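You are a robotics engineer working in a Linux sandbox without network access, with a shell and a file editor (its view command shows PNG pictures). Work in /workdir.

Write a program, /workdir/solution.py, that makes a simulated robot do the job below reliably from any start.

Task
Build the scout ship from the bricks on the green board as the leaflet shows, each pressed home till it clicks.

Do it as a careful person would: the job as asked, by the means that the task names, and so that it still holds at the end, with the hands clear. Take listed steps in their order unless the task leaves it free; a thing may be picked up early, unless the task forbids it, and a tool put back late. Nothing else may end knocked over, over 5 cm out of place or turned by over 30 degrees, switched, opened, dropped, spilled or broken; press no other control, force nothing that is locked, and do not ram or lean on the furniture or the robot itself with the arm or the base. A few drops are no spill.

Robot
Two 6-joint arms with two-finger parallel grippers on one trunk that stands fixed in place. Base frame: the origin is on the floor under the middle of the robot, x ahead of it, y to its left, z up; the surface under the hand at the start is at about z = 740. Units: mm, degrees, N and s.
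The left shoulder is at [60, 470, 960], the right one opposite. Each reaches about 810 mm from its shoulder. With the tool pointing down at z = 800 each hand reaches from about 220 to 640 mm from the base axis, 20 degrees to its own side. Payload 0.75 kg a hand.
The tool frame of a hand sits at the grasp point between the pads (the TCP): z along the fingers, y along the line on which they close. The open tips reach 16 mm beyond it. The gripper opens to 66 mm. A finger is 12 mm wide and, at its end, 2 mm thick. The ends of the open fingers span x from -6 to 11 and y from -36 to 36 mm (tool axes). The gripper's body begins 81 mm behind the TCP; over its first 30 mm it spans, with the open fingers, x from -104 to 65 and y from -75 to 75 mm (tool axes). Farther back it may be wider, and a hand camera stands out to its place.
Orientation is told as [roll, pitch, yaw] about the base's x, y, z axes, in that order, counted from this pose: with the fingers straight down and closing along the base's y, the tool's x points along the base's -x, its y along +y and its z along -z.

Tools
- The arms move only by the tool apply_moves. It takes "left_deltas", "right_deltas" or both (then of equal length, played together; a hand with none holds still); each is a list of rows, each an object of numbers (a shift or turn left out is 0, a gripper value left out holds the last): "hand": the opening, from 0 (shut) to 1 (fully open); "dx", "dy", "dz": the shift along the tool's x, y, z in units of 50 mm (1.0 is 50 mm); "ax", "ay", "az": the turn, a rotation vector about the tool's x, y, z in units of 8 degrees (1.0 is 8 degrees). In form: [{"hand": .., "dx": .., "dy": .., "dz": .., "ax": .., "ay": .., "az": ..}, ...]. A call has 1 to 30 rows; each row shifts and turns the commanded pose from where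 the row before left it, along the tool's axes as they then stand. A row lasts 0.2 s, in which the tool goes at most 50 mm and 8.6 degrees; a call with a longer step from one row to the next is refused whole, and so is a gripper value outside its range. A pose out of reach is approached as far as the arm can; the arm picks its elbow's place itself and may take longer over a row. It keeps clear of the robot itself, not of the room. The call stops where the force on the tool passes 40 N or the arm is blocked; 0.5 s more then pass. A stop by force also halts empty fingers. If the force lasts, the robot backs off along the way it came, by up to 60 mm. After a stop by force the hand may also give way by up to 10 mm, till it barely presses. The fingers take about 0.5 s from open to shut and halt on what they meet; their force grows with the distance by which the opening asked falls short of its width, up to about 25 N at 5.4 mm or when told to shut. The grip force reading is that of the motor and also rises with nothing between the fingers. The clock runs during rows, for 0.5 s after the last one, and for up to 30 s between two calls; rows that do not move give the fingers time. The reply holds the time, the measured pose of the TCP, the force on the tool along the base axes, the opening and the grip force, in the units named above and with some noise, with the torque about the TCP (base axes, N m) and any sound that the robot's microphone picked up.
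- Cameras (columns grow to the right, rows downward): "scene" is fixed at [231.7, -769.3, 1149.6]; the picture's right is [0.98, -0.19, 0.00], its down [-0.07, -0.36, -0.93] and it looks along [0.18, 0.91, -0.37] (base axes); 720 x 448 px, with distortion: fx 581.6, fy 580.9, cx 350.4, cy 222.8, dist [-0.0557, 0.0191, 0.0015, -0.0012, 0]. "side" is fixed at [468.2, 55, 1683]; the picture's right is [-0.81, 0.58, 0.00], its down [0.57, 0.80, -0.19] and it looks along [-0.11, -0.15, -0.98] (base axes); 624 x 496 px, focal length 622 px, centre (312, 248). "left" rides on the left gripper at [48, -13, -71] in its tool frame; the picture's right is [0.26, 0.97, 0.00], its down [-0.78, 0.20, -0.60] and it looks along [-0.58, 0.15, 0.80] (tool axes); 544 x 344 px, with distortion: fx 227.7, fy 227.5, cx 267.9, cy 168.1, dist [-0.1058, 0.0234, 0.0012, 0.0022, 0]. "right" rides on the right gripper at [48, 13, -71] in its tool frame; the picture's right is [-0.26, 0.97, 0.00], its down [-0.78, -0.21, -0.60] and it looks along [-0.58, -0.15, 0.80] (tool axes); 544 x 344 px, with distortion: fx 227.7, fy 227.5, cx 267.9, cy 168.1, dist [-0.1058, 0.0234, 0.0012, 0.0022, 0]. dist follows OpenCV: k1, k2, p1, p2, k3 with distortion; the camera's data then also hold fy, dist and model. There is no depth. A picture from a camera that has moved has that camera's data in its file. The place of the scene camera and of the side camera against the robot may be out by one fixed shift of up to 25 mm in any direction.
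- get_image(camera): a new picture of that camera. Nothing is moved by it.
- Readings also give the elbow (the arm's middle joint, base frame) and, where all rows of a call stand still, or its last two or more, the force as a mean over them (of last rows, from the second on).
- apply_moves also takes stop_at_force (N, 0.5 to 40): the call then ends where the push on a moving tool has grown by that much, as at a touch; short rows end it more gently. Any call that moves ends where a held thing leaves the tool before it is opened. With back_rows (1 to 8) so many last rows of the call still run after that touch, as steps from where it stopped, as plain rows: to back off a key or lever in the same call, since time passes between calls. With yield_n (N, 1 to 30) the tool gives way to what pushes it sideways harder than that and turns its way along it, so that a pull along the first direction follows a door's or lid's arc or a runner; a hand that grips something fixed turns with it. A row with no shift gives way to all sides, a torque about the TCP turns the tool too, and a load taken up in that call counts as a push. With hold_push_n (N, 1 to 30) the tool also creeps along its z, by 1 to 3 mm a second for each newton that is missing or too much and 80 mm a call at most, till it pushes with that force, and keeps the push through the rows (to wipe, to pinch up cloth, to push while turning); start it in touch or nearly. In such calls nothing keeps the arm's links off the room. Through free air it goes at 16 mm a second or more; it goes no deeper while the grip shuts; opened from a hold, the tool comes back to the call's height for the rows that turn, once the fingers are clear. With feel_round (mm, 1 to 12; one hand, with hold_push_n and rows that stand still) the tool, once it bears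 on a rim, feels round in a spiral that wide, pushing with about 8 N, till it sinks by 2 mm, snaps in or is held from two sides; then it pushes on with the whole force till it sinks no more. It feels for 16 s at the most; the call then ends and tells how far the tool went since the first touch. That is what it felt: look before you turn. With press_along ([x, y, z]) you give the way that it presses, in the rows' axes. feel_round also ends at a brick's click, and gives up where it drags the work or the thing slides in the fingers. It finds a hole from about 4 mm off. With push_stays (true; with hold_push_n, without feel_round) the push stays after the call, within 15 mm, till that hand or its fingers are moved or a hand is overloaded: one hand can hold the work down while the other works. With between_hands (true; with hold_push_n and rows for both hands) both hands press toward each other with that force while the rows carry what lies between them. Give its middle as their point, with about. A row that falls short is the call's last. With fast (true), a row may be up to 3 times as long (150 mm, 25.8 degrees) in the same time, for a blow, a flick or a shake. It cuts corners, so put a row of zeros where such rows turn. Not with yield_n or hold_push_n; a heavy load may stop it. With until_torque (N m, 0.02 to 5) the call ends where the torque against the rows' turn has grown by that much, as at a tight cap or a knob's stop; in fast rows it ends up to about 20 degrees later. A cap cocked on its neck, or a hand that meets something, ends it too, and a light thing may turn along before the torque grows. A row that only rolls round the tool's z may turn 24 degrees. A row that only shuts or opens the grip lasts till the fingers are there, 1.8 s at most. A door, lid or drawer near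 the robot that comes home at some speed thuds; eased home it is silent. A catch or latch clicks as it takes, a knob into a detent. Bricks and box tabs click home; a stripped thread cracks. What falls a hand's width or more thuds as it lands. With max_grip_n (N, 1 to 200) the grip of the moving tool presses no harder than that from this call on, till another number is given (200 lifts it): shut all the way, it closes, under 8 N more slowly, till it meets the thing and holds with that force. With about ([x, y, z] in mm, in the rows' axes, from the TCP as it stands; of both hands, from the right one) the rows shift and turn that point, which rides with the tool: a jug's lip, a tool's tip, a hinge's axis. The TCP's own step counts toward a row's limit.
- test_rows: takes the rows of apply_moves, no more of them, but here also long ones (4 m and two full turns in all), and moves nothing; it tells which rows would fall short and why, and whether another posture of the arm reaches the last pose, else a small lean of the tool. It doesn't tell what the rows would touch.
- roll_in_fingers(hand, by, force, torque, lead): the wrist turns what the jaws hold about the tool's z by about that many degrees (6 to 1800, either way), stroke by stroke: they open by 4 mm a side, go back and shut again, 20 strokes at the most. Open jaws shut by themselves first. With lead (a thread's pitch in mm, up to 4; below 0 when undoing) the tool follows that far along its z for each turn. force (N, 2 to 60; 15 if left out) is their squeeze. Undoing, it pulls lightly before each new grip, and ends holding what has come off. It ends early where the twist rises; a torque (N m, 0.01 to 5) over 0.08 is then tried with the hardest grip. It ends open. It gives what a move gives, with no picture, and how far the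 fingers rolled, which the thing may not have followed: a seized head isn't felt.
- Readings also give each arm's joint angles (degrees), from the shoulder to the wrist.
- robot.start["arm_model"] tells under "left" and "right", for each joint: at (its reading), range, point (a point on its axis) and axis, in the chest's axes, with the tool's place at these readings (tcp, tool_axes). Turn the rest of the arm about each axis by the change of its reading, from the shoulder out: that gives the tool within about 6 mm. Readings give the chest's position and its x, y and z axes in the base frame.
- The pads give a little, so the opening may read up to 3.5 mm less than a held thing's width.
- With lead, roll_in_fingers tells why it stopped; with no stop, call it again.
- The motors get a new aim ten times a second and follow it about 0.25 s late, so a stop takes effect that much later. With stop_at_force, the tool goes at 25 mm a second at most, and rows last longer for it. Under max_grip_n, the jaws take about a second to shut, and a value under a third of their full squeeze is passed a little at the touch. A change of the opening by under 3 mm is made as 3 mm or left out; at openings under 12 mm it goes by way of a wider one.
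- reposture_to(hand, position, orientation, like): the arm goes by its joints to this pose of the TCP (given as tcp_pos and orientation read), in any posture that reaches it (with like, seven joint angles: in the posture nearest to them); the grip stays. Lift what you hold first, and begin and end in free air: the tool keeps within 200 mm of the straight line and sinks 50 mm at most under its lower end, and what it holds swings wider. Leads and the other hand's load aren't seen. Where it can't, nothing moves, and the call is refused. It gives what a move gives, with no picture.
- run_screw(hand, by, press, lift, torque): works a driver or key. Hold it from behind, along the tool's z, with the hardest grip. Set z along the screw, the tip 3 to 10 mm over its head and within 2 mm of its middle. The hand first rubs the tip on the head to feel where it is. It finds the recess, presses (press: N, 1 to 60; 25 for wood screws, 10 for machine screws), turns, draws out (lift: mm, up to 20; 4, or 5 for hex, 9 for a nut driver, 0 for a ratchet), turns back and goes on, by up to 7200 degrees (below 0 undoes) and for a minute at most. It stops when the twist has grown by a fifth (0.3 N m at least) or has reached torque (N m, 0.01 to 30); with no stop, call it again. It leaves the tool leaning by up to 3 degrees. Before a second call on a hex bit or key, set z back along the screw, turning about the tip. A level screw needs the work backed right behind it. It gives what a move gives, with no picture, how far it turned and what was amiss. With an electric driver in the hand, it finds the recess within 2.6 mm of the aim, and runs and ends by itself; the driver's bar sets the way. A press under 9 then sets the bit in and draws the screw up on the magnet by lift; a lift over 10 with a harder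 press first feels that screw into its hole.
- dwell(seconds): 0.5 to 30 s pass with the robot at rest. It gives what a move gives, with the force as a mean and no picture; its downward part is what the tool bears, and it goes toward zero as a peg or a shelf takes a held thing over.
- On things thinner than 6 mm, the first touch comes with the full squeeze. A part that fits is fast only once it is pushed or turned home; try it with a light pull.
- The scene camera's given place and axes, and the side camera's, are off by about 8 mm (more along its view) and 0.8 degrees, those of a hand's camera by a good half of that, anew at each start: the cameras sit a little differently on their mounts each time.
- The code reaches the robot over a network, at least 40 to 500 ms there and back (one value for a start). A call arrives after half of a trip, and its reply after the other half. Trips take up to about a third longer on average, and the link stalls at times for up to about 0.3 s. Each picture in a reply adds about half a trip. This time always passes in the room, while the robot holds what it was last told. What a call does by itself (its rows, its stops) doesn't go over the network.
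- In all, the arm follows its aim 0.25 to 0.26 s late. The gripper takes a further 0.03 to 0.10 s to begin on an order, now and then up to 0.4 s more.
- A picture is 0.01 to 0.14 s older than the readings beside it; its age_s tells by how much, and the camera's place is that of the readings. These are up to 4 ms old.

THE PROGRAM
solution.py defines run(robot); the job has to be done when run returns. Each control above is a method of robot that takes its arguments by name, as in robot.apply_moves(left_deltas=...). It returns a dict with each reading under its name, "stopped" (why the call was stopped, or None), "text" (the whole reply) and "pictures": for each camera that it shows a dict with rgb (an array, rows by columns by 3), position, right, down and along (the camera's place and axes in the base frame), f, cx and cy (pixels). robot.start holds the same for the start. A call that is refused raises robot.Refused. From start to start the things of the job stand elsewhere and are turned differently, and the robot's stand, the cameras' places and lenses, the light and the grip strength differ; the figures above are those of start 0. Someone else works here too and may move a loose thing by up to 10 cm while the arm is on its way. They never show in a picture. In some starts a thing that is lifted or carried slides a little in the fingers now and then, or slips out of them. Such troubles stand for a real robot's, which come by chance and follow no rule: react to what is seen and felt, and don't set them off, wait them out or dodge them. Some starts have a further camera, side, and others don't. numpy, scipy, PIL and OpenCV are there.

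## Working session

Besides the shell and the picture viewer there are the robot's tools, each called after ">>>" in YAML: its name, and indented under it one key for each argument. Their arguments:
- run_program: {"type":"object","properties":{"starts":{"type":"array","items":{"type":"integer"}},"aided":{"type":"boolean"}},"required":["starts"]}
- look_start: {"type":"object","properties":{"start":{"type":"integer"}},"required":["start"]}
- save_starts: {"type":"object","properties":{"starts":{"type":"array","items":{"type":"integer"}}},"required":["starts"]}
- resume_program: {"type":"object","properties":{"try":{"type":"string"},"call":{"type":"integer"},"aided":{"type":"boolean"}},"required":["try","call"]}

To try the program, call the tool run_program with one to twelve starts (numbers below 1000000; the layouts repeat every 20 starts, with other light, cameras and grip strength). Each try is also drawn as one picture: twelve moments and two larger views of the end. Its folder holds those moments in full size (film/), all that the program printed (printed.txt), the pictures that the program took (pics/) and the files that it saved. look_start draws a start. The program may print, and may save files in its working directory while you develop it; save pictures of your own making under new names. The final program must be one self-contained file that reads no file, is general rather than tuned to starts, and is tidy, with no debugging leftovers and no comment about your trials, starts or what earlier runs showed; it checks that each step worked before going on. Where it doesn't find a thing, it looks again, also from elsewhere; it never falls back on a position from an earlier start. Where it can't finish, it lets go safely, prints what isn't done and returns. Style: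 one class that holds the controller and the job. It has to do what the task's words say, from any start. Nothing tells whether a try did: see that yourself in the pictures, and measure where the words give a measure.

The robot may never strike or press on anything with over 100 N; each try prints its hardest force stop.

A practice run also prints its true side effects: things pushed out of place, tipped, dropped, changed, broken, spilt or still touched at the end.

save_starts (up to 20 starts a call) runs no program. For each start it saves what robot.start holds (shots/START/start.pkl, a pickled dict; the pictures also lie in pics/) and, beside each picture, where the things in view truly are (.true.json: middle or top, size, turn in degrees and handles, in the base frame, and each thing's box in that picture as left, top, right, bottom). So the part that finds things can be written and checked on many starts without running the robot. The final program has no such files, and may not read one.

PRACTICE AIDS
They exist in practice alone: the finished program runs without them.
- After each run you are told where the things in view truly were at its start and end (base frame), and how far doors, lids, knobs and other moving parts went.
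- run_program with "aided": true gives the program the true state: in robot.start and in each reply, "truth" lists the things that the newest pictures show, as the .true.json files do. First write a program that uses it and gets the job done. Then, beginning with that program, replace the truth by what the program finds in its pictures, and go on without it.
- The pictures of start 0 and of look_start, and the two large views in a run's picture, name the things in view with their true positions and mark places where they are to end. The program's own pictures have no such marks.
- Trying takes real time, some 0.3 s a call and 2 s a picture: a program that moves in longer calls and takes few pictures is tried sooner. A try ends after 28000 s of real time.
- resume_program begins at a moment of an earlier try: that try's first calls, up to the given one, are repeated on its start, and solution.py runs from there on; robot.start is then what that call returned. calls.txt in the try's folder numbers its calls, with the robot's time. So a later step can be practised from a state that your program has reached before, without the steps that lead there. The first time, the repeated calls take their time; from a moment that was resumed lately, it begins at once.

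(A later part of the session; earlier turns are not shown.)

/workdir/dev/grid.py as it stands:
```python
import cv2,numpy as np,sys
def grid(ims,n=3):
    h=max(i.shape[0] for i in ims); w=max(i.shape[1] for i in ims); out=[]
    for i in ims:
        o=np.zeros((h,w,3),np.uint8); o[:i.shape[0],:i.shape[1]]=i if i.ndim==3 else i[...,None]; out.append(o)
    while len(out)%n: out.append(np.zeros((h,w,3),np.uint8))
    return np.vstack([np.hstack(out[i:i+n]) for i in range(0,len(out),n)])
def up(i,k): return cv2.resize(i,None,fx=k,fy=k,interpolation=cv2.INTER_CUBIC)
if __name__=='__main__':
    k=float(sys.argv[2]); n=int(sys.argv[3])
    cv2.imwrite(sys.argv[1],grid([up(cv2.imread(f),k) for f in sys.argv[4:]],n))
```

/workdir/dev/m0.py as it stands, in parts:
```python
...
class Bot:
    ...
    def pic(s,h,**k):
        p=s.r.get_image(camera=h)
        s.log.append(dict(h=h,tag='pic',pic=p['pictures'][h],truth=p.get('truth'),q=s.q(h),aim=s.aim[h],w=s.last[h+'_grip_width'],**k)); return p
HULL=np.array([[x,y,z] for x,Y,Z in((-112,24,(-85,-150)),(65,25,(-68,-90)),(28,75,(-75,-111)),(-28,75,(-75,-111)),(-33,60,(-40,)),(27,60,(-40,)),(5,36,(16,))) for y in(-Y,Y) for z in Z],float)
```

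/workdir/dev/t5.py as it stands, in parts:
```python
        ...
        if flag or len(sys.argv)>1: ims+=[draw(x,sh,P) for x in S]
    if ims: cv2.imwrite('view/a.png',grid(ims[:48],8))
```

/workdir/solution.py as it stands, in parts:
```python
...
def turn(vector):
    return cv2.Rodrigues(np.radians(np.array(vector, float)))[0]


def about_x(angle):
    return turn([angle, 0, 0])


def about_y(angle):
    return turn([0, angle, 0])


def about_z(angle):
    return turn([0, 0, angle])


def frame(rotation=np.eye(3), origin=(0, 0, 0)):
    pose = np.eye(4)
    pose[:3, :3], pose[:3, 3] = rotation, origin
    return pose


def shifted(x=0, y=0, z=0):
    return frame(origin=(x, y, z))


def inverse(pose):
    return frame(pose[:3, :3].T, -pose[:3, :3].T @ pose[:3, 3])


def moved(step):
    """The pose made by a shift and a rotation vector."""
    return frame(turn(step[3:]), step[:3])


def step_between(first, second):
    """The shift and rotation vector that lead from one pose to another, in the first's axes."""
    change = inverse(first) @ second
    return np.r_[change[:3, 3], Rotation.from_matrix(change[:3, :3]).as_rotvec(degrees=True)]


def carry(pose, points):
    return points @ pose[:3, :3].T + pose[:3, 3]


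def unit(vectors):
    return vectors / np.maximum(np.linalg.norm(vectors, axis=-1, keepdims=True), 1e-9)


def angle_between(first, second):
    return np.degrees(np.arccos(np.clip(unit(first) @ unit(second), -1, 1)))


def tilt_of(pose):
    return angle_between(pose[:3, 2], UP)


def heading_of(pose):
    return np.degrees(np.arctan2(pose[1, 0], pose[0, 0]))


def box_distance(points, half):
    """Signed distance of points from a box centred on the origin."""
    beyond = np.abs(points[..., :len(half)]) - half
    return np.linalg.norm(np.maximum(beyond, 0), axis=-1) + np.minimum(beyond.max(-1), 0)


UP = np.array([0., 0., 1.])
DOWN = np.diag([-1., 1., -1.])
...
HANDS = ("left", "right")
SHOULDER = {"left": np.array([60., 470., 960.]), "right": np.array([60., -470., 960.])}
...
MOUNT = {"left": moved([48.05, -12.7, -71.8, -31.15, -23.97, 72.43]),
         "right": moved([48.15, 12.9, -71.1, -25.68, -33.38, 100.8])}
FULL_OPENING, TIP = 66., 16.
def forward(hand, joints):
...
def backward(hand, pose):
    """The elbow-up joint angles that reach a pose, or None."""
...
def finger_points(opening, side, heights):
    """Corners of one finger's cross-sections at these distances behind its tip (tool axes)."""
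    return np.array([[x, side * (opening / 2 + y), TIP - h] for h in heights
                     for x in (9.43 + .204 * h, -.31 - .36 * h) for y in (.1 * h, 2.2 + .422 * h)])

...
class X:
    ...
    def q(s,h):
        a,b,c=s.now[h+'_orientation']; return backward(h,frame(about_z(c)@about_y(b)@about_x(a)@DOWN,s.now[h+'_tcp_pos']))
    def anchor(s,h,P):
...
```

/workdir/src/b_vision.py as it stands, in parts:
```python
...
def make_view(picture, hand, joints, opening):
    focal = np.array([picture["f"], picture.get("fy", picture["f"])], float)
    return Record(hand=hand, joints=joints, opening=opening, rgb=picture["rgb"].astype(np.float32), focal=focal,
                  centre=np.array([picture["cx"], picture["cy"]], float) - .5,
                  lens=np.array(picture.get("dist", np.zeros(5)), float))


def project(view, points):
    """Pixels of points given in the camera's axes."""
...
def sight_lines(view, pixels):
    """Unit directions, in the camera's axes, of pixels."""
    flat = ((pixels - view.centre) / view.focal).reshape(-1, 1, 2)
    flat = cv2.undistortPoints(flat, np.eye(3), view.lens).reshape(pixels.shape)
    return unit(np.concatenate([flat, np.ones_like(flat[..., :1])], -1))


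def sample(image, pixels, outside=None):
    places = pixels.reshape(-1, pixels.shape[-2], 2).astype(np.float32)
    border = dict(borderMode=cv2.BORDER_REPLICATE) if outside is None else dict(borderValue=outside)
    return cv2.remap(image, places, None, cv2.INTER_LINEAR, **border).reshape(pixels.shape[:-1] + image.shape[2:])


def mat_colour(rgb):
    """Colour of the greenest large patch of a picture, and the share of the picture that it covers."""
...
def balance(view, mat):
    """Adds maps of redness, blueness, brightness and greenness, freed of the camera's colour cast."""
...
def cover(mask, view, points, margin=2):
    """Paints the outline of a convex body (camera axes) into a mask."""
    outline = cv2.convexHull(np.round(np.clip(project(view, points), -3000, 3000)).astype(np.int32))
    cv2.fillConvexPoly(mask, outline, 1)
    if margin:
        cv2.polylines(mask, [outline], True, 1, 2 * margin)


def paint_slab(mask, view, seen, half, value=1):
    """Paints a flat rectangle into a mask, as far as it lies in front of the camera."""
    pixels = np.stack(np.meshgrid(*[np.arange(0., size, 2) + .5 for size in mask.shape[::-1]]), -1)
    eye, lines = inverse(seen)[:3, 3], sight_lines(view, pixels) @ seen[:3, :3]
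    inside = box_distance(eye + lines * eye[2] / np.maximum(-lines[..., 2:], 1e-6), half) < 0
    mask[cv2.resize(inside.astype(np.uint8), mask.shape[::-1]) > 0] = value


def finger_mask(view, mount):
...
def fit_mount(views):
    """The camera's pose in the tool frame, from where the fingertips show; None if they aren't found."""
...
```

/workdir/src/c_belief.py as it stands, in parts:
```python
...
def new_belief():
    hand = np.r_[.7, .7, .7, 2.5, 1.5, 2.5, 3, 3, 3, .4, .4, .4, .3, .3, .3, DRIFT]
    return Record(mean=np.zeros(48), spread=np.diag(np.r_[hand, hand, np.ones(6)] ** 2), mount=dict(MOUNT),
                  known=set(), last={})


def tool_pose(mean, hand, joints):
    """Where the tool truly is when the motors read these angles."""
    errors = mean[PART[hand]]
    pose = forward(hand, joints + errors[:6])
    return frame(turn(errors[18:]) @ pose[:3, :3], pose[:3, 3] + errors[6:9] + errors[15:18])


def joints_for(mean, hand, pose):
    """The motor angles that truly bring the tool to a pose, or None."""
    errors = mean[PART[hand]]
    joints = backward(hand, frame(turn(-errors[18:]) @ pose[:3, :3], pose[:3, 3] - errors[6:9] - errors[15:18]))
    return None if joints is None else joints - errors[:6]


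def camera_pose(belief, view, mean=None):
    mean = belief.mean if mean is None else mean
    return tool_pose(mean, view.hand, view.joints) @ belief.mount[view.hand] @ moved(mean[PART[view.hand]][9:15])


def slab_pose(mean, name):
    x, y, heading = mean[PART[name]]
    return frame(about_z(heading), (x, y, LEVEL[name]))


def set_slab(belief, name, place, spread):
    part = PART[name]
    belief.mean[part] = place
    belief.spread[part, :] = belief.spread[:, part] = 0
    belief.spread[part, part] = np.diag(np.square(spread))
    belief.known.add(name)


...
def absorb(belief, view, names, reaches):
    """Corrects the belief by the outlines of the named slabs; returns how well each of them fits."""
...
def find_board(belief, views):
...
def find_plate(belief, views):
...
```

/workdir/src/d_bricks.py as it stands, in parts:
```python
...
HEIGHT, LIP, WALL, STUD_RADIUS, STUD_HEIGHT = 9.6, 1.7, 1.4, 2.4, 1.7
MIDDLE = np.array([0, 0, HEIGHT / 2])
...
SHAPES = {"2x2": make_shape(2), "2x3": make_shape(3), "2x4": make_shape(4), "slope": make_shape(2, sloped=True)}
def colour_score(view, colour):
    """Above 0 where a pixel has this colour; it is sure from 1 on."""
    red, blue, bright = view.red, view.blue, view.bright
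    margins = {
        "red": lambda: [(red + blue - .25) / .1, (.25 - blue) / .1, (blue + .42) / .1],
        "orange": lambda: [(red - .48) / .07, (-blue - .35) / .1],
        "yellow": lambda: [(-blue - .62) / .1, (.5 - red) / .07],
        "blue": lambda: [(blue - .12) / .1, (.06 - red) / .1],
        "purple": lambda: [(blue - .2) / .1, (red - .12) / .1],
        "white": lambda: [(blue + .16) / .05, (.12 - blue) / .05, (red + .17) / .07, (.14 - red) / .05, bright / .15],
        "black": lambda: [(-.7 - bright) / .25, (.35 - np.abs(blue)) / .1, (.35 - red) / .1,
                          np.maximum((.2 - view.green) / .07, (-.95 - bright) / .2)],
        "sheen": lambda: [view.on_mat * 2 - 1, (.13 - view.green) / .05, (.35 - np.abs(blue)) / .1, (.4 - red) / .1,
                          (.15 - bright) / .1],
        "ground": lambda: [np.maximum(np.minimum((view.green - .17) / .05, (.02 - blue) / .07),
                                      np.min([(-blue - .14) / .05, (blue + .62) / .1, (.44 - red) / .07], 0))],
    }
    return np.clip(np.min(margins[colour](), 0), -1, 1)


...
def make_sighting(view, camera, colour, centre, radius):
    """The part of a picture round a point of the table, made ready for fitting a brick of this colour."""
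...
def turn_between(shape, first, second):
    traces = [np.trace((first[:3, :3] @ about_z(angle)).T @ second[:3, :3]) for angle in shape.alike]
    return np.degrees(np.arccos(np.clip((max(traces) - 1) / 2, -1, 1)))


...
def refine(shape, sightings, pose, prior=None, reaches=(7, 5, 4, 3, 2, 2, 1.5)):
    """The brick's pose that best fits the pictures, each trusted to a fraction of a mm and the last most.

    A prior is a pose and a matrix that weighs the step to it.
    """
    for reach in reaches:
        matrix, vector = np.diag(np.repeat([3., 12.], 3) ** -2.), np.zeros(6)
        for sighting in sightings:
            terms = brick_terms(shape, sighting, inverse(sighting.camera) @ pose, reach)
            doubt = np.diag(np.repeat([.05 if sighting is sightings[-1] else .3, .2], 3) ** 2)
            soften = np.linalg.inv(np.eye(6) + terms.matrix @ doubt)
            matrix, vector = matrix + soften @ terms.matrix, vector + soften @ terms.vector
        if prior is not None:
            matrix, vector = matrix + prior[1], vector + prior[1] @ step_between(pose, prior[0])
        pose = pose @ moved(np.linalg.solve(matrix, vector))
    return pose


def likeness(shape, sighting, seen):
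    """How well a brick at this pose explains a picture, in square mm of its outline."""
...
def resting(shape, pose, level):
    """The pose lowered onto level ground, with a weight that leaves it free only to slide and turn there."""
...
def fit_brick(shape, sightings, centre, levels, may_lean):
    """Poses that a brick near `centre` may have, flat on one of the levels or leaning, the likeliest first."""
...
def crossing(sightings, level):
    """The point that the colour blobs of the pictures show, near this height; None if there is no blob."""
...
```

```bash
cd /workdir; cat > src/e_room.py <<'E'
# ---------------------------------------------------------------- room for the hands

PAD = np.array([4.55, 0, TIP])
BODY = np.array([[x, y, z] for x, half, levels in (
    (-112, 24, (-85, -150)), (-70, 24, (-85,)), (65, 25, (-68, -90)), (28, 75, (-75, -111)), (-28, 75, (-75, -111)),
    (-33, 60, (-40,)), (27, 60, (-40,)), (-45, 45, (-220,)), (45, 45, (-220,)))
    for y in np.linspace(-half, half, 5) for z in levels], float)
LOWEST_ANGLES = np.array([-100., -40, 22, -85, 18, -170])
HIGHEST_ANGLES = np.array([100., 68, 150, 85, 122, 170])


def hand_points(opening):
    """Points on the hand (tool axes), and the room that each needs beyond what the fingertips need."""
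    corners = np.vstack([finger_points(opening, side, (0, 3, 6, 10, 15, 22, 30, 40)) for side in (-1, 1)])
    points = np.vstack([corners, corners.reshape(-1, 2, 2, 3).mean(1).reshape(-1, 3), BODY])
    return points, np.minimum(.07 * (TIP - points[:, 2]), 7)


def brick_box(shape, pose):
    half = np.r_[shape.half, (HEIGHT + STUD_HEIGHT) / 2]
    return Record(pose=pose @ shifted(z=half[2]), half=half, rounding=0.)


def clearance(room, points):
    """The distance of points from the table, the board, the leaflet behind it, the robot's stand and the boxes."""
    on_board = carry(inverse(room.board), points)
    x, z = points[..., 0], points[..., 2]
    gaps = [z - TABLE_TOP, box_distance(on_board + 4 * UP, np.r_[BOARD_HALF, 4]),
            .85 * (BOARD_HALF[1] + 18 + .6 * (z - TABLE_TOP) - on_board[..., 1]), np.maximum(x - 185, z - 838)]
    gaps += [box_distance(carry(inverse(box.pose), points), box.half) - box.rounding for box in room.boxes]
    return np.min(gaps, 0)


def hand_clearance(room, poses, opening):
    points, slack = hand_points(opening)
    return (clearance(room, np.array([carry(pose, points) for pose in poses])) - slack).min()


def strain(joints):
    """0 for an easy posture, more toward the arm's limits, and infinite beyond them."""
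    if joints is None or (joints < LOWEST_ANGLES).any() or (joints > HIGHEST_ANGLES).any():
        return np.inf
    return np.square(np.maximum(16 - np.minimum(joints - LOWEST_ANGLES, HIGHEST_ANGLES - joints), 0)).sum() / 8


def in_steps(hand, stops, pace, swing=8.):
    """Joint angles from the first stop on through the others, at most so many mm and degrees of the tool apart."""
    path = []
    for first, last in zip(stops, stops[1:]):
        count, excess = 1, 1.
        while excess >= 1:
            count = int(np.ceil(count * excess))
            leg = np.linspace(first, last, count + 1)
            poses = [forward(hand, joints) for joints in leg]
            steps = np.array([step_between(a, b) for a, b in zip(poses, poses[1:])])
            excess = max(np.linalg.norm(steps[:, :3], axis=1).max() / pace,
                         np.linalg.norm(steps[:, 3:], axis=1).max() / swing) * 1.0001
        path += list(leg[1:])
    return path


def grip_at(point, closing, approach):
    """The tool's pose that puts the middle between its fingertips on a point."""
    axes = np.c_[np.cross(closing, approach), closing, approach]
    return frame(axes, point - axes @ PAD)


def upright_grips(shape, forward_shift):
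    """Ways to hold a brick by its long sides for building, with the fingertips clear of the studs below it."""
    for pitch, side in product((0, 8, -8, 15, -15, 22, -22), (1, -1)):
        lean = np.sin(np.radians(pitch))
        point = np.array([forward_shift - 1.5 * shape.sloped, 0, 3.7 + 4.9 * abs(lean)])
        yield Record(pose=grip_at(point, np.array([0., side, 0.]), about_y(pitch) @ -UP), width=2 * shape.half[1],
                     cost=abs(pitch))


def any_grips(shape, pose):
    """Ways to hold a brick that lies anyhow; each is a list of the same grip at falling depths."""
    down = -pose[2, :3]
    for axis, side, pitch in product((0, 1), (1, -1), (0, 12, -12, 24, -24, 32, -32, 38, -38, 44, -44, 50, -50)):
        closing = np.eye(3)[axis] * side
        if abs(closing @ down) > .6:
            continue
        approach = turn(pitch * closing) @ unit(down - closing * (closing @ down))
        point = MIDDLE
        if shape.sloped:
            point = np.array([0, 0, 2.5] if axis == 0 else [-1.5, 0, 4.2])
            if axis == 0 and abs(approach[1]) < .55:
                continue
        yield [Record(pose=grip_at(point + depth * approach, closing, approach), width=2 * shape.half[axis],
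                      cost=.2 * abs(pitch) + 3 * abs(depth - 1.5) + 20 * abs(closing @ down) + 10 * (shape.sloped > axis))
               for depth in (1.5, 0, -1.5)]


E
cat > src/f_job.py <<'E'
# ---------------------------------------------------------------- the job

# The leaflet's steps: colour, kind, place on the plate, layer and the way the brick faces.
STEPS = [("white", "2x4", -16, 0, 0, 0), ("yellow", "2x2", 8, 0, 0, 0), ("orange", "slope", 24, 0, 0, 0),
         ("blue", "slope", -16, 16, 0, 90), ("blue", "slope", -16, -16, 0, -90), ("white", "2x3", -20, 0, 1, 0),
         ("black", "slope", 0, 0, 1, 0), ("red", "slope", -24, 0, 2, 0)]
KINDS = {"white": ("2x3", "2x4"), "yellow": ("2x2",), "purple": ("2x2",), "orange": ("slope",), "blue": ("slope",),
         "black": ("slope",), "red": ("slope",)}
PARKED = {"left": frame(DOWN, (300, 400, 1000)), "right": frame(DOWN, (300, -400, 1000))}
FRICTION = np.array([.15, .9, .25, .15, .25, .15])
SAG = np.array([0, 1.25, .3, 0, .05, 0])
STIFFNESS = np.array([300., 300, 250, 115, 115, 60])
COARSE, FINE = (25, 16, 10, 6, 4, 3, 2, 2), (9, 6, 4, 3, 2, 2)


class ShipBuilder:
    """Moves the arms, keeps track of what lies where, and builds. A step that goes amiss raises RuntimeError."""

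    def __init__(self, robot):
        self.robot, self.now = robot, robot.start
        self.belief = new_belief()
        self.aim = {hand: self.joints(hand) for hand in HANDS}
        self.sag = {hand: SAG.copy() for hand in HANDS}
        self.mat, self.views_taken = {}, dict.fromkeys(HANDS, 0)
        self.loose, self.built, self.held = [], [], None

    # ------------------------------------------------------------ readings

    def joints(self, hand):
        roll, pitch, yaw = self.now[hand + "_orientation"]
        return backward(hand, frame(about_z(yaw) @ about_y(pitch) @ about_x(roll) @ DOWN, self.now[hand + "_tcp_pos"]))

    def tool(self, hand):
        return tool_pose(self.belief.mean, hand, self.joints(hand))

    def opening(self, hand):
        return self.now[hand + "_grip_width"]

    def reach(self, hand, pose):
        return joints_for(self.belief.mean, hand, pose)

    def slab(self, name):
        return slab_pose(self.belief.mean, name)

    def room(self, but=None):
        boxes = [brick_box(part.shape, self.slab("plate") @ part.seat) for part in self.built]
        if "plate" in self.belief.known:
            boxes.append(Record(pose=self.slab("plate"), half=np.r_[PLATE_HALF, STUD_HEIGHT], rounding=0.))
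        for brick in self.loose:
            if brick is not but and brick.pose is not None:
                boxes.append(brick_box(brick.shape, brick.pose))
            elif brick is not but:
                boxes.append(Record(pose=shifted(*brick.centre), half=np.array([1., 1., 0.]) * (
                    9 if brick.colour == "white" else 3), rounding=10.))
        board = self.slab("board") if "board" in self.belief.known else frame(about_z(-90), (450, 0, BOARD_TOP))
        return Record(board=board, boxes=boxes)

    # ------------------------------------------------------------ motion

    def send(self, hand, aims, grip=None, **options):
        """Plays these motor aims, one a row."""
        poses = [forward(hand, joints) for joints in [self.aim[hand]] + in_steps(hand, [self.aim[hand]] + aims, 49, 8.5)]
        rows = [dict(zip(("dx", "dy", "dz", "ax", "ay", "az"), (step_between(a, b) / np.repeat([50, 8], 3)).tolist()))
                for a, b in zip(poses, poses[1:])]
        if grip is not None:
            rows[0]["hand"] = min(grip / FULL_OPENING, 1.)
        for first in range(0, len(rows), 30):
            self.now = self.robot.apply_moves(**{hand + "_deltas": rows[first:first + 30]}, **options)
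            if self.now["stopped"]:
                self.aim[hand] = self.joints(hand)
                return False
        self.aim[hand] = aims[-1]
        return True

    def drive(self, hand, goals, pace=40., grip=None, free=True):
        """Takes the joints through these angles, with each motor's aim leading by its sag and friction."""
        here, aims = self.joints(hand), []
        lag = here - self.aim[hand]
        for joints in in_steps(hand, [here] + goals, pace):
            moving = np.abs(joints - here) > .03
            lag = np.where(moving, self.sag[hand] - FRICTION * np.sign(joints - here), lag)
            aims.append(joints - lag)
            here = joints
        if not self.send(hand, aims, grip):
            raise RuntimeError(f"the {hand} hand was stopped on its way")
        if free:
            self.sag[hand] += .4 * moving * np.clip(self.joints(hand) - goals[-1], -1, 1)

    def anchor(self, hand, pose):
        """Gives the arm an absolute aim in free air."""
        yaw, pitch, roll = Rotation.from_matrix(pose[:3, :3] @ DOWN).as_euler("ZYX", degrees=True).tolist()
        self.now = self.robot.reposture_to(hand=hand, position=pose[:3, 3].tolist(), orientation=[roll, pitch, yaw])
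        self.aim[hand] = backward(hand, pose)

    def raised(self, hand, joints, height):
        """A posture with the tool at least this high, drawn toward the shoulder if need be."""
        pose = forward(hand, joints)
        rise = max(height - pose[2, 3], 0)
        inward = unit((SHOULDER[hand] - pose[:3, 3]) * [1, 1, 0])
        options = [backward(hand, shifted(*rise * (UP + share * inward)) @ pose) for share in (0, .3, .6, 1)]
        return next((option for option in options if strain(option) < np.inf), joints)

    def travel(self, hand, goal, grip=None):
        """Takes the hand from one free posture to another, as high as it needs to clear everything."""
        room, here = self.room(), self.joints(hand)
        opening = max(self.opening(hand), grip or 0)

        def leeway(path):
            return hand_clearance(room, [tool_pose(self.belief.mean, hand, joints) for joints in path], opening)

        needed = min(20, leeway([here]) - 1, leeway([goal]) - 1)
        for height in (0, 810, 835, 870, 920, 980):
            stops = [self.raised(hand, here, height), self.raised(hand, goal, height), goal]
            stops = [b for a, b in zip([here] + stops, stops) if np.abs(b - a).max() > .01] or [goal]
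            if leeway(in_steps(hand, [here] + stops, 12)) >= needed:
                return self.drive(hand, stops, grip=grip)
        raise RuntimeError(f"the {hand} hand has no free way")

    def park(self, hand):
        if np.linalg.norm(self.tool(hand)[:3, 3] - PARKED[hand][:3, 3]) > 40:
            self.travel(hand, backward(hand, PARKED[hand]))

    def use(self, hand):
        self.park(HANDS[hand == "left"])

    def go(self, hand, pose, pace=15., free=True):
        """A short straight move of the tool."""
        goal = self.reach(hand, pose)
        if goal is None:
            raise RuntimeError(f"the {hand} hand can't reach")
        self.drive(hand, [goal], pace, free=free)

    def settle(self, hand, pose, within, tries):
        """Moves the tool to a pose till it is there within so many mm sideways and a few in height."""
        for _ in range(tries):
            miss = carry(self.tool(hand), PAD) - carry(pose, PAD)
            if np.hypot(*miss[:2]) < within and abs(miss[2]) < 2.5:
                return
            self.go(hand, pose, 5)

    def set_fingers(self, hand, width):
        self.now = self.robot.apply_moves(**{hand + "_deltas": [{"hand": min(width / FULL_OPENING, 1.)}]})

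    # ------------------------------------------------------------ looking

    def picture(self, hand):
        picture = self.robot.get_image(camera=hand)["pictures"][hand]
        return make_view(picture, hand, self.joints(hand), self.opening(hand))

    def prepare(self, view):
        balance(view, self.mat[view.hand])
        view.hidden = view.fingers = finger_mask(view, self.belief.mount[view.hand])
        return view

    def mount(self, hand):
        return self.belief.mount[hand] @ moved(self.belief.mean[PART[hand]][9:15])

    def look(self, hand):
        """Takes a picture, and corrects by it where the hand, the board, the plate and the loose bricks are."""
        return self.digest(self.prepare(self.picture(hand)))

    def digest(self, view):
        belief, hand = self.belief, view.hand
        self.views_taken[hand] += 1
        age(belief, view)
        view.hidden = self.masked(view)
        names = [name for name in ("board", "plate") if name in belief.known]
        while names:
            before = belief.mean, belief.spread
            view.fits = absorb(belief, view, names, COARSE if self.views_taken[hand] < 5 else FINE)
            worst = min(names, key=lambda name: (view.fits[name].hits + 4) / (view.fits[name].free + 4))
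            if view.fits[worst].hits + 4 > .45 * view.fits[worst].free:
                break
            belief.mean, belief.spread = before
            names.remove(worst)
        view.fitting = [name for name in names if view.fits[name].hits > 30]
        view.pose, view.hidden = camera_pose(belief, view), self.masked(view)
        view.on_mat, view.on_plate = np.zeros((2, *view.bright.shape), np.float32)
        paint_slab(view.on_mat, view, inverse(view.pose) @ self.slab("board"), MAT_HALF - 1)
        if "plate" in belief.known:
            paint_slab(view.on_plate, view, inverse(view.pose) @ self.slab("plate"), PLATE_HALF + 3)
            view.on_mat *= 1 - view.on_plate
            self.note_bricks(view)
        return view

    def masked(self, view):
        """The parts of a picture that the fingers, the held brick and the ship cover."""
        mask, to_camera = view.fingers.copy(), inverse(camera_pose(self.belief, view))
        for part in self.built:
            points = carry(to_camera @ self.slab("plate") @ part.seat, part.shape.hull)
            if points[:, 2].min() > 20:
                cover(mask, view, points, 4)
        if self.held is not None and self.held.hand == view.hand:
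            cover(mask, view, carry(inverse(self.mount(view.hand)) @ self.held.pose, self.held.shape.hull), 8)
        return mask

    def note_bricks(self, view):
        """Adds the bricks that a picture shows to the list, and strikes those that have gone."""
        board, eye = inverse(self.slab("board")), view.pose[:3, 3]
        shown = []
        for colour in KINDS:
            for centre in colour_blobs(view, colour):
                distance, place = np.linalg.norm(centre - eye), carry(board, centre)
                if distance > 450 or place[1] > BOARD_HALF[1] + 15 or centre[0] < 185:
                    continue
                near = [brick for brick in self.loose if brick.colour == colour and not any(brick is b for b in shown)
                        and np.linalg.norm((brick.centre - centre)[:2]) < 8 + max(distance, brick.distance) / 20]
                brick = min(near, key=lambda b: np.linalg.norm(b.centre - centre), default=None)
                if brick is None:
                    brick = Record(colour=colour, centre=centre, distance=distance, shape=None, pose=None, doubts=0)
                    self.loose.append(brick)
                elif brick.pose is None and distance < brick.distance:
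                    brick.centre, brick.distance = centre, distance
                shown.append(brick)
        self.loose = [brick for brick in self.loose if any(brick is b for b in shown) or not in_plain_view(
            view, brick.centre, max(.9 * brick.distance, 200))]

    def viewpoint(self, hand, target, height, unlike=(), ahead=(25, 0, 55, 90)):
        """A posture near the present one that shows a point from this height, from another side than these views."""
        room, here, options = self.room(), self.joints(hand), []
        outward = unit((target - SHOULDER[hand]) * [1, 1, 0])
        for heading, (rank, offset), lean in product(range(0, 360, 15), enumerate(ahead), (0, 15, 30)):
            axes = turn(lean * np.cross(outward, UP)) @ about_z(heading) @ DOWN
            pose = frame(axes, target - axes @ [-offset, 0, height])
            joints = self.reach(hand, pose)
            cost = strain(joints)
            if cost < np.inf:
                eye = (pose @ MOUNT[hand])[:3, 3]
                apart = min((angle_between(eye - target, view.pose[:3, 3] - target) for view in unlike), default=90)
                cost += 10 * rank + lean + .08 * np.abs(joints - here).max() + 4 * max(42 - apart, 0)
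                options.append((cost, joints, pose))
        for _, joints, pose in sorted(options, key=lambda option: option[0]):
            if hand_clearance(room, [pose], FULL_OPENING) > 12:
                return joints
        raise RuntimeError(f"the {hand} hand has no place to look from")

    def look_at(self, hand, target, height, unlike=()):
        self.use(hand)
        self.travel(hand, self.viewpoint(hand, target, height, unlike), None if self.held else FULL_OPENING)
        return self.look(hand)

    @staticmethod
    def nearer_hand(point):
        return HANDS[int(point[1] < 0)]

    def get_bearings(self):
        """Finds the cameras' mounts, the board and the plate, and learns how the arms stray from their readings."""
        views = [self.picture(hand) for hand in HANDS]
        for view in views:
            self.mat[view.hand] = mat_colour(view.rgb)[0]
            balance(view, self.mat[view.hand])
            self.belief.mount[view.hand] = fit_mount([view])
            self.prepare(view)
        score, place = find_board(self.belief, views)
        set_slab(self.belief, "board", place, (15, 15, 4))
        for view in views:
            self.digest(view)
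        for hand in HANDS:
            self.anchor(hand, forward(hand, self.joints(hand)))
        centre = carry(self.slab("board"), np.array([0, -40, 0]))
        first = self.nearer_hand(centre)
        views = [self.look_at(first, centre, 150)]
        views.append(self.look_at(first, centre, 150, views))
        score, place = find_plate(self.belief, views)
        set_slab(self.belief, "plate", place, (8, 8, 5))
        for hand in (first, HANDS[first == "left"]):
            views = []
            for _ in range(3):
                views.append(self.look_at(hand, self.slab("plate")[:3, 3], 90, views))

    def survey(self, height=150):
        for x in (-220, 0, 200):
            target = carry(self.slab("board"), np.array([x, -50, 0]))
            target[0] = max(target[0], 280)
            self.look_at(self.nearer_hand(target), target, height)

    def sightings(self, views, colour, centre, radius):
        return [make_sighting(view, view.pose, colour, centre, radius) for view in views]

    def fit(self, brick, views):
        """Sets a loose brick's kind and pose from close pictures; returns by how much these beat the next best."""
        radius = max(SHAPES[kind].radius for kind in KINDS[brick.colour])
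        centre = crossing(self.sightings(views, brick.colour, brick.centre, radius + 8), brick.centre[2])
        if centre is None:
            return None
        sightings = [s for s in self.sightings(views, brick.colour, centre, radius + 10) if s.free.sum() > 500]
        rim = box_distance(carry(inverse(self.slab("board")), centre), BOARD_HALF)
        on_plate = box_distance(carry(inverse(self.slab("plate")), centre), PLATE_HALF)
        levels = [TABLE_TOP] * (rim > -8) + [BOARD_TOP] * (rim < radius) + [LEVEL["plate"] + STUD_HEIGHT] * (on_plate < 3)
        may_lean = -8 < rim < radius + 4 or clearance(Record(board=shifted(z=-1e3, y=1e4), boxes=self.room(brick).boxes),
                                                      centre + 30 * UP * 0) < radius + 4 or on_plate < radius + 4
        fits = sorted((Record(shape=SHAPES[kind], **vars(fit)) for kind in KINDS[brick.colour]
                       for fit in fit_brick(SHAPES[kind], sightings, centre, levels, may_lean)), key=lambda f: -f.score)
        best = fits[0]
        if best.score < .25 * 4 * best.shape.half.prod():
            return None
        brick.shape, brick.pose, brick.flat, brick.centre = best.shape, best.pose, best.flat, carry(best.pose, MIDDLE)
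        brick.distance, brick.score = 150, best.score
        return best.score - max((fit.score for fit in fits if fit.shape is not best.shape
                                 or turn_between(best.shape, best.pose, fit.pose) > 20), default=0)

    def inspect(self, brick, hand):
        """Looks at a brick from several sides till its pose is plain; False if no brick is there."""
        views = []
        while len(views) < 4:
            views.append(self.look_at(hand, brick.centre, 50, views))
            if not any(brick is other for other in self.loose):
                return False
            if len(views) > 1:
                lead = self.fit(brick, views)
                if lead is None or lead > 18:
                    break
        if lead is None:
            return False
        for other in self.loose:
            if other is not brick and other.pose is None and np.linalg.norm(other.centre - brick.centre) < 50:
                self.fit(other, views)
        return True

    # ------------------------------------------------------------ taking a brick

    def take(self, brick, hand, grip):
        """Grips a brick and lifts it."""
        self.use(hand)
        back = shifted(z=-17)
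        self.travel(hand, self.reach(hand, brick.pose @ grip.pose @ shifted(z=-30)), grip.opening)
        self.go(hand, brick.pose @ grip.pose @ back, 7)
        sighting = self.sightings([self.look(hand)], brick.colour, brick.centre, brick.shape.radius + 10)[0]
        prior = (resting(brick.shape, brick.pose, carry(brick.pose, brick.shape.hull)[:, 2].min()) if brick.flat
                 else (brick.pose, np.diag(np.repeat([1., 1.], 3) ** -2.)))
        pose = refine(brick.shape, [sighting], brick.pose, prior)
        if likeness(brick.shape, sighting, inverse(sighting.camera) @ pose) < .4 * brick.score - 40:
            brick.pose = None
            raise RuntimeError(f"the {brick.colour} brick isn't where it was")
        brick.pose = pose
        self.settle(hand, pose @ grip.pose @ shifted(z=-11), 1., 4)
        self.go(hand, pose @ grip.pose @ shifted(z=-4), 4)
        self.go(hand, pose @ grip.pose, 3)
        in_hand = inverse(self.tool(hand)) @ pose
        self.set_fingers(hand, 0)
        self.loose = [other for other in self.loose if other is not brick]
        self.held = Record(hand=hand, colour=brick.colour, shape=brick.shape, width=grip.width,
                           pose=squared(in_hand, inverse(grip.pose)))
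        self.go(hand, shifted(z=30) @ self.tool(hand), 10)

    def check_grip(self, view):
        """Measures how the brick sits between the fingers."""
        held = self.held
        view.hidden = view.fingers
        sighting = make_sighting(view, self.mount(held.hand), held.colour, carry(held.pose, MIDDLE), held.shape.radius + 10)
        held.pose, score = fit_held(held.shape, sighting, held.pose)
        return score


def run(robot):
    ShipBuilder(robot).build()
E
cat >> src/d_bricks.py <<'E'

def colour_blobs(view, colour):
    """Points just above the board where a picture shows a brick-sized patch of this colour."""
    mask = ((colour_score(view, colour) > .3) & (view.hidden < .5)).astype(np.uint8)
    count, _, stats, middles = cv2.connectedComponentsWithStats(cv2.morphologyEx(mask, cv2.MORPH_OPEN, np.ones((3, 3))))
    centres = []
    for (*_, width, height, area), middle in zip(stats[1:], middles[1:]):
        line = sight_lines(view, middle)
        sight = view.pose[:3, :3] @ line
        if sight[2] < -.35:
            distance = (BOARD_TOP + 4 - view.pose[2, 3]) / sight[2]
            size = (distance * line[2] / view.focal[0]) ** 2 * line[2]
            if 70 < area * size < (900 if colour == "white" else 520) and max(width, height) ** 2 < 4 * area:
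                centres.append(view.pose[:3, 3] + distance * sight)
    return centres


def in_plain_view(view, point, within):
    """Whether a brick at this point would show whole in a picture, and near enough."""
    points = carry(inverse(view.pose), point + 12 * np.vstack([np.eye(3), -np.eye(3), np.zeros(3)]))
    return (points[:, 2].min() > .6 * np.linalg.norm(points[-1]) and np.linalg.norm(points[-1]) < within
            and sample(view.hidden, project(view, points)[None], 1).max() < .1)


def squared(pose, intended):
    """A brick's pose in the tool frame once the closing fingers have centred it and lined it up."""
    closing = intended[1, :3]
    axes = Rotation.align_vectors([0, 1, 0], pose[:3, :3] @ closing)[0].as_matrix() @ pose[:3, :3]
    return frame(axes, carry(pose, MIDDLE) * [1, 0, 1] - axes @ MIDDLE)


def fit_held(shape, sighting, pose):
    """The pose in the tool frame of a brick between the fingers, which may have slid, and its likeness."""
    def fitted(start, looseness):
        to_brick = np.kron(np.eye(2), start[:3, :3].T)
        weight = to_brick @ np.diag(np.array([3, .3, .5 * looseness, 1, 1.5 * looseness, 1]) ** -2.) @ to_brick.T
        found = refine(shape, [sighting], start, (start, weight), (5, 4, 3, 2, 2, 1.5))
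        return found, likeness(shape, sighting, inverse(sighting.camera) @ found)

    best = fitted(pose, 1)
    for x, z, pitch in product((-4, 0, 4), (0, 3), (-12, 0, 12)):
        middle = carry(pose, MIDDLE)
        found, score = fitted(frame(about_y(pitch), middle + [x, 0, z]) @ shifted(*-middle) @ pose, 4)
        if score > best[1] + 12:
            best = found, score - 11
    return best


E
python3 - <<'E'
s=open('/workdir/src/d_bricks.py').read()
s=s.replace('''(.14 - red) / .05, bright / .15],''','''(.14 - red) / .05,
                          (bright - view.on_plate * view.plate_bright) / .15],''')
open('/workdir/src/d_bricks.py','w').write(s)
s=open('/workdir/src/f_job.py').read()
s=s.replace('''        paint_slab(view.on_mat, view,''','''        view.plate_bright = 0
        paint_slab(view.on_mat, view,''').replace('''            self.note_bricks(view)
''','''            bare = view.bright[(view.on_plate > view.hidden) & (view.green < .15)]
            view.plate_bright = np.median(bare) + .25 if len(bare) else 0
            self.note_bricks(view)
''')
s=s.replace('''        may_lean = -8 < rim < radius + 4 or clearance(Record(board=shifted(z=-1e3, y=1e4), boxes=self.room(brick).boxes),
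                                                      centre + 30 * UP * 0) < radius + 4 or on_plate < radius + 4
''','''        may_lean = -8 < rim < radius + 4 or box_clearance(self.room(brick), centre) < radius + 4
''').replace('levels = [TABLE_TOP] * (rim > -8) + [BOARD_TOP] * (rim < radius) + [LEVEL["plate"] + STUD_HEIGHT] * (on_plate < 3)',
'''levels = [level for level, near in ((TABLE_TOP, rim > -8), (BOARD_TOP, rim < radius),
                                            (LEVEL["plate"] + STUD_HEIGHT, on_plate < 3)) if near]''')
open('/workdir/src/f_job.py','w').write(s)
s=open('/workdir/src/e_room.py').read()
s=s.replace('''    gaps += [box_distance(carry(inverse(box.pose), points), box.half) - box.rounding for box in room.boxes]
    return np.min(gaps, 0)
''','''    return np.minimum(np.min(gaps, 0), box_clearance(room, points))
''').replace('''def clearance(room''','''def box_clearance(room, points):
    return np.min([box_distance(carry(inverse(box.pose), points), box.half) - box.rounding for box in room.boxes]
                  + [np.full(points.shape[:-1], np.inf)], 0)


def clearance(room''')
open('/workdir/src/e_room.py','w').write(s)
E
cat > dev/log.py <<'E'

# ---- development only
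import pickle, traceback, time
np.set_printoptions(precision=2,suppress=True,linewidth=200)
_F=open('o.txt','w')
def P(*a): print(*a,file=_F,flush=True)
_PICS=[]
def _wrap(name,after):
    f=getattr(ShipBuilder,name)
    def g(s,*a,**k):
        r=f(s,*a,**k); after(s,r,*a,**k); return r
    setattr(ShipBuilder,name,g)
def _digested(s,r,v):
    v.n=len(_PICS)
    d={k:getattr(v,k) for k in('hand','joints','opening','focal','centre','lens','pose','plate_bright')}; d['rgb']=v.rgb.astype(np.uint8)
    d.update(t=s.now['t'],mat=s.mat[v.hand],mount=s.mount(v.hand),mean=s.belief.mean.copy(),held=None if s.held is None else(s.held.colour,[k for k in SHAPES if SHAPES[k] is s.held.shape][0],s.held.pose.copy()),built=len(s.built),loose=[(b.colour,b.centre,b.pose) for b in s.loose])
    _PICS.append(v.n); pickle.dump(d,open(f'v{v.n:03d}.pkl','wb'))
    P(f"  view {v.n} t={s.now['t']:.0f}",v.hand[0],{k[0]:(int(t.hits),int(t.free)) for k,t in v.fits.items()},s.belief.mean[42:],len(s.loose))
_wrap('digest',_digested)
def _fitted(s,r,b,vs):
    P('  fit',b.colour,b.centre,None if r is None else(round(r),round(b.score),b.flat,round(tilt_of(b.pose)),round(heading_of(b.pose))))
_wrap('fit',_fitted)
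_wrap('check_grip',lambda s,r,v:P('  grip',round(r),step_between(frame(DOWN),s.held.pose),s.opening(s.held.hand)))
def sound(s): return [l for l in s.now['text'].split('\n') if ':' not in l or l.split(':')[0] not in s.now]
E
cat > dev/x1.py <<'E'
def run(robot):
    s=ShipBuilder(robot)
    try: exp(s)
    except Exception: P(traceback.format_exc()); print('EXC')
    pickle.dump((s.belief,s.aim,s.sag,s.mat,s.views_taken,s.loose,s.built,s.held),open('state.pkl','wb'))
def exp(s):
    s.get_bearings(); s.survey()
    for b in s.loose: P(b.colour,b.centre,round(b.distance))
    h=s.nearer_hand(s.slab('plate')[:3,3])
    for b in sorted([b for b in s.loose if b.colour=='white'],key=lambda b:b.centre[1]):
        if s.inspect(b,h) and b.shape is SHAPES['2x4']: break
    seat=shifted(-16,0,0); O=[]
    for g in upright_grips(b.shape,0):
        for a in(0,180):
            c=g.cost+strain(s.reach(h,b.pose@g.pose))+strain(s.reach(h,s.slab('plate')@seat@frame(about_z(a))@g.pose)); O.append((c,g,a))
    c,g,a=min(O,key=lambda o:o[0]); g.opening=30; seat=seat@frame(about_z(a))
    s.take(b,h,g); P('held',step_between(frame(DOWN),s.held.pose),s.opening(h),sound(s))
    goal=lambda x=0,y=0,z=0: s.slab('plate')@seat@shifted(x,y,z)@inverse(s.held.pose)
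    off=lambda: step_between(s.slab('plate')@seat,s.tool(h)@s.held.pose)
    s.travel(h,s.reach(h,goal(z=30))); s.go(h,goal(z=14),5)
    s.check_grip(s.look(h)); P('off',off())
    s.settle(h,goal(z=6),.5,8); P('off',off())
    s.check_grip(s.look(h)); P('off',off())
    for z in(3.5,1.5,0,-1.5,-3):
        s.go(h,goal(z=z),3,free=z>2); P(z,'off',off(),s.now[h+'_contact_force'],sound(s))
    s.check_grip(s.look(h)); P('off',off())
    s.now=s.robot.apply_moves(**{h+'_deltas':[dict(dz=0)]*5},hold_push_n=20,feel_round=2); P('feel',off(),s.now['text'])
    s.check_grip(s.look(h)); P('off',off())
E
cat src/*.py dev/log.py dev/x1.py > solution.py; python3 -m pyflakes solution.py 2>/dev/null | head; python3 -c "import ast;ast.parse(open('solution.py').read())"
```

```text
(no output)
```

>>> run_program:
  starts: [0]

```text
start 0: the program ran to its end; ended at 113 s after 78 calls; force stops 0; side effects: scout is still touched; picture: runs/010_start0/film.png
truly, at the start (base frame, mm): grey base plate middle [361.0, -111.0, 750.0], turned 82.0 degrees; white two-by-four brick middle [393.0, -221.0, 754.0], turned 28.0 degrees; yellow two-by-two brick middle [310.0, 10.0, 748.0], turned 104.0 degrees; orange two-by-two sloped brick middle [352.0, -30.0, 754.0], turned -169.0 degrees; blue two-by-two sloped brick middle [415.0, 157.0, 746.0], turned 103.0 degrees; blue two-by-two sloped brick middle [389.0, -29.0, 754.0], turned 103.0 degrees; white two-by-three brick middle [400.0, 8.0, 754.0], turned -159.0 degrees; black two-by-two sloped brick middle [445.0, -225.0, 754.0], turned 122.0 degrees; red two-by-two sloped brick middle [467.0, -61.0, 754.0], turned 83.0 degrees; purple two-by-two brick middle [356.0, 41.0, 754.0], turned -86.0 degrees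; building board middle [430.0, -110.0, 744.0], turned -90.0 degrees; scout ship leaflet middle [708.0, -94.0, 873.0], turned -92.0 degrees
truly, at the end (base frame, mm): grey base plate middle [362.0, -110.0, 750.0], turned 82.0 degrees; white two-by-four brick middle [359.0, -126.0, 758.0], turned -99.0 degrees; yellow two-by-two brick middle [310.0, 10.0, 748.0], turned 104.0 degrees; orange two-by-two sloped brick middle [352.0, -30.0, 754.0], turned -169.0 degrees; blue two-by-two sloped brick middle [415.0, 157.0, 746.0], turned 103.0 degrees; blue two-by-two sloped brick middle [389.0, -29.0, 754.0], turned 103.0 degrees; white two-by-three brick middle [400.0, 8.0, 754.0], turned -159.0 degrees; black two-by-two sloped brick middle [445.0, -225.0, 754.0], turned 122.0 degrees; red two-by-two sloped brick middle [467.0, -61.0, 754.0], turned 83.0 degrees; building board middle [430.0, -110.0, 744.0], turned -90.0 degrees; purple two-by-two brick middle [356.0, 41.0, 754.0], turned -86.0 degrees; scout ship leaflet middle [708.0, -94.0, 873.0], turned -92.0 degrees
```

```bash
cd /workdir; cut -c1-260 runs/010_start0/o.txt; cat > dev/sv.py <<'E'
"""sv.py run crop(0/1) ids... : montage of logged views"""
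import sys,pickle,glob; sys.path.insert(0,'dev')
from grid import *
d=glob.glob(f'runs/{sys.argv[1]}*')[0]; crop=int(sys.argv[2]); ims=[]
for i in sys.argv[3:]:
    v=pickle.load(open(f'{d}/v{int(i):03d}.pkl','rb')); im=v['rgb'][...,::-1]
    im=up(im[110:260,180:360],2.8) if crop else im.copy()
    cv2.putText(im,str(i),(4,16),0,.6,(0,255,255),2); ims.append(im)
cv2.imwrite('view/a.png',grid(ims,3 if len(ims)!=4 else 2))
E
```

```text
  view 0 t=0 l {'b': (106, 106)} [435.7  -96.85 -88.03   0.     0.     0.  ] 0
  view 1 t=0 r {'b': (144, 150)} [430.83 -98.26 -88.15   0.     0.     0.  ] 0
  view 2 t=6 r {'b': (163, 167)} [ 424.48 -101.94  -88.42    0.      0.      0.  ] 0
  view 3 t=11 r {'b': (117, 125)} [ 423.72 -103.22  -88.77    0.      0.      0.  ] 0
  view 4 t=12 r {'b': (51, 61), 'p': (111, 136)} [ 423.7  -102.66  -88.75  355.01 -105.6    83.13] 5
  view 5 t=17 r {'b': (124, 128), 'p': (113, 127)} [ 423.71 -102.89  -88.67  354.66 -105.84   83.28] 7
  view 6 t=20 r {'b': (106, 112), 'p': (115, 133)} [ 424.21 -102.19  -88.75  354.9  -105.41   83.16] 7
  view 7 t=27 l {'b': (127, 131), 'p': (123, 136)} [ 430.09 -106.26  -89.88  360.96 -108.     81.85] 9
  view 8 t=30 l {'b': (101, 107), 'p': (114, 136)} [ 430.45 -106.7   -89.94  361.42 -108.55   81.91] 10
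  view 9 t=36 l {'b': (101, 105), 'p': (124, 136)} [ 430.62 -106.92  -90.06  361.54 -108.35   81.83] 10
  view 10 t=38 l {'b': (58, 58), 'p': (0, 0)} [ 430.62 -107.04  -90.04  361.55 -108.33   81.84] 13
  view 11 t=44 r {'b': (131, 136), 'p': (119, 136)} [ 430.59 -107.02  -90.03  361.36 -108.57   81.85] 14
  view 12 t=46 r {'b': (74, 74), 'p': (79, 80)} [ 430.17 -107.5   -90.06  360.91 -109.17   81.79] 23
white [ 403.26 -218.24  752.  ] 202
white [405.52  12.26 752.  ] 169
purple [356.13  43.48 752.  ] 216
blue [387.85 -27.73 752.  ] 138
blue [416.04 154.72 752.  ] 244
black [ 446.37 -222.51  752.  ] 229
red [460.59 -53.8  752.  ] 211
white [ 313.95 -157.74  752.  ] 186
orange [352.68 -26.94 752.  ] 134
yellow [313.82  11.93 752.  ] 167
white [301.81 268.07 752.  ] 326
white [303.94 326.77 752.  ] 370
white [307.86 407.82 752.  ] 435
blue [ 444.47 -220.75  752.  ] 263
white [ 309.17 -466.74  752.  ] 285
white [ 306.04 -540.23  752.  ] 335
white [ 302.05 -591.84  752.  ] 374
white [ 346.34 -605.09  752.  ] 387
white [ 388.28 -521.34  752.  ] 331
white [ 388.36 -606.22  752.  ] 394
white [ 383.82 -565.71  752.  ] 362
white [ 404.9 -555.7  752. ] 359
white [ 436.27 -591.14  752.  ] 395
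  view 13 t=50 r {'b': (0, 0), 'p': (0, 0)} [ 430.17 -107.5   -90.06  360.91 -109.17   81.79] 19
  view 14 t=51 r {'b': (0, 0), 'p': (0, 0)} [ 430.17 -107.5   -90.06  360.91 -109.17   81.79] 18
  view 15 t=53 r {'b': (0, 1), 'p': (0, 0)} [ 430.17 -107.5   -90.06  360.91 -109.17   81.79] 17
  view 16 t=54 r {'b': (0, 1), 'p': (0, 0)} [ 430.17 -107.5   -90.06  360.91 -109.17   81.79] 15
  view 17 t=56 r {'b': (0, 0), 'p': (0, 0)} [ 430.17 -107.5   -90.06  360.91 -109.17   81.79] 16
  view 18 t=56 r {'b': (0, 0), 'p': (0, 0)} [ 430.17 -107.5   -90.06  360.91 -109.17   81.79] 15
  view 19 t=59 r {'b': (0, 0), 'p': (0, 0)} [ 430.17 -107.5   -90.06  360.91 -109.17   81.79] 16
  view 20 t=60 r {'b': (0, 0), 'p': (0, 0)} [ 430.17 -107.5   -90.06  360.91 -109.17   81.79] 17
  view 21 t=62 r {'b': (7, 7), 'p': (0, 0)} [ 429.74 -107.91  -90.1   360.53 -109.38   81.74] 20
  view 22 t=65 r {'b': (54, 55), 'p': (33, 37)} [ 429.6  -107.92  -90.12  360.43 -109.39   81.74] 18
  view 23 t=68 r {'b': (100, 105), 'p': (45, 60)} [ 429.56 -108.03  -90.13  360.36 -109.69   81.85] 20
  fit white [ 392.56 -219.38  752.97] (71, 354, True, 0, -153)
  fit black [ 444.81 -222.96  752.9 ] (40, 148, True, 0, 120)
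  view 24 t=73 r {'b': (47, 52), 'p': (35, 53)} [ 429.21 -108.29  -90.18  360.03 -110.01   81.83] 20
held [ -2.9    0.   -18.01  -0.37  -0.   180.  ] 15.1 []
  view 25 t=84 r {'b': (38, 41), 'p': (56, 66)} [ 428.7  -108.43  -90.26  359.63 -109.67   81.65] 21
  grip 350 [ -3.51   0.02 -17.75  -0.52   0.   179.99] 15.1
off [-0.13  0.   14.8  -0.19 -0.14 -0.06]
off [-0.36  0.25  6.54  0.28  0.38  0.25]
  view 26 t=90 r {'b': (38, 40), 'p': (51, 60)} [ 428.64 -108.47  -90.26  359.63 -109.76   81.66] 22
  grip 347 [ -3.63   0.05 -17.53  -0.63   0.16 179.98] 15.1
off [-0.11  0.29  7.03  0.37  0.36  0.17]
3.5 off [ 1.02 -0.58  3.58 -0.01 -0.14 -0.06] [0.3, 0.5, 2.4] []
1.5 off [ 0.46 -0.31  2.06 -0.12 -0.14 -0.07] [-0.2, 0.6, 3.3] []
0 off [ 1.21 -0.72  1.87 -0.12 -0.14 -0.17] [-2.5, -1.6, 6.5] []
-1.5 off [ 2.47 -1.24  1.75 -0.31 -0.45 -0.08] [0.8, -0.5, 11.4] []
-3 off [ 2.47 -1.24  1.75 -0.31 -0.45 -0.18] [-1.6, -2.1, 12.9] []
  view 27 t=95 r {'b': (39, 41), 'p': (57, 64)} [ 428.6  -108.47  -90.27  359.69 -109.57   81.59] 22
  grip 333 [ -1.53   0.03 -16.49   9.22   0.16 179.68] 15.1
off [ 0.   -1.09  2.83 -0.31 -6.77 -0.17]
feel [-1.61  0.2   2.61 -0.49 -6.84 -1.07] t: 112.4
left_tcp_pos: [295.9, 400.7, 1005.5]
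left_orientation: [0.0, -1.0, 0.3]
left_contact_force: [0.5, 0.1, -0.1]
left_mean force: [0.22, -0.09, 0.01]
left_moment: [0.0, 0.01, 0.0]
left_grip_width: 66.0
left_grasp_force: 0.0
left_joint angles: [16.6, -21.0, 0.0, 121.8, -0.3, 78.3, 16.9]
left_elbow: [9.9, 485.0, 1260.9]
right_tcp_pos: [356.0, -123.8, 768.3]
right_orientation: [2.5, 1.9, -95.0]
right_contact_force: [-0.1, -0.4, 5.8]
right_mean force: [0.04, -0.98, 9.07]
right_moment: [0.07, -0.11, 0.06]
right_grip_width: 15.1
right_grasp_force: 24.5
right_joint angles: [49.9, 35.5, 0.0, 96.7, -1.3, 44.8, 145.7]
right_elbow: [204.1, -300.1, 1168.9]
right joints allow a turn about the tool's z of: [30.0, -320.0]
the right tool went since the first touch: [-1.7, -1.3, -0.1]
chest position: [-0.0, -0.0, 960.2]
chest axes: [[1.0, 0.0, 0.0], [0.0, 1.0, 0.0], [0.0, 0.0, 1.0]]
  view 28 t=112 r {'b': (38, 39), 'p': (54, 60)} [ 428.55 -108.48  -90.27  359.98 -109.29   81.51] 22
  grip 325 [ -3.66   0.12 -16.75  -3.01   0.64 179.94] 15.1
off [ 0.04  0.49  2.42 -0.12  0.95 -0.98]
```

```bash
cd /workdir; python3 dev/sv.py 010 0 12 23 24 25; cp view/a.png view/b.png; python3 dev/sv.py 010 1 25 26 27 28
```

```text
(no output)
```

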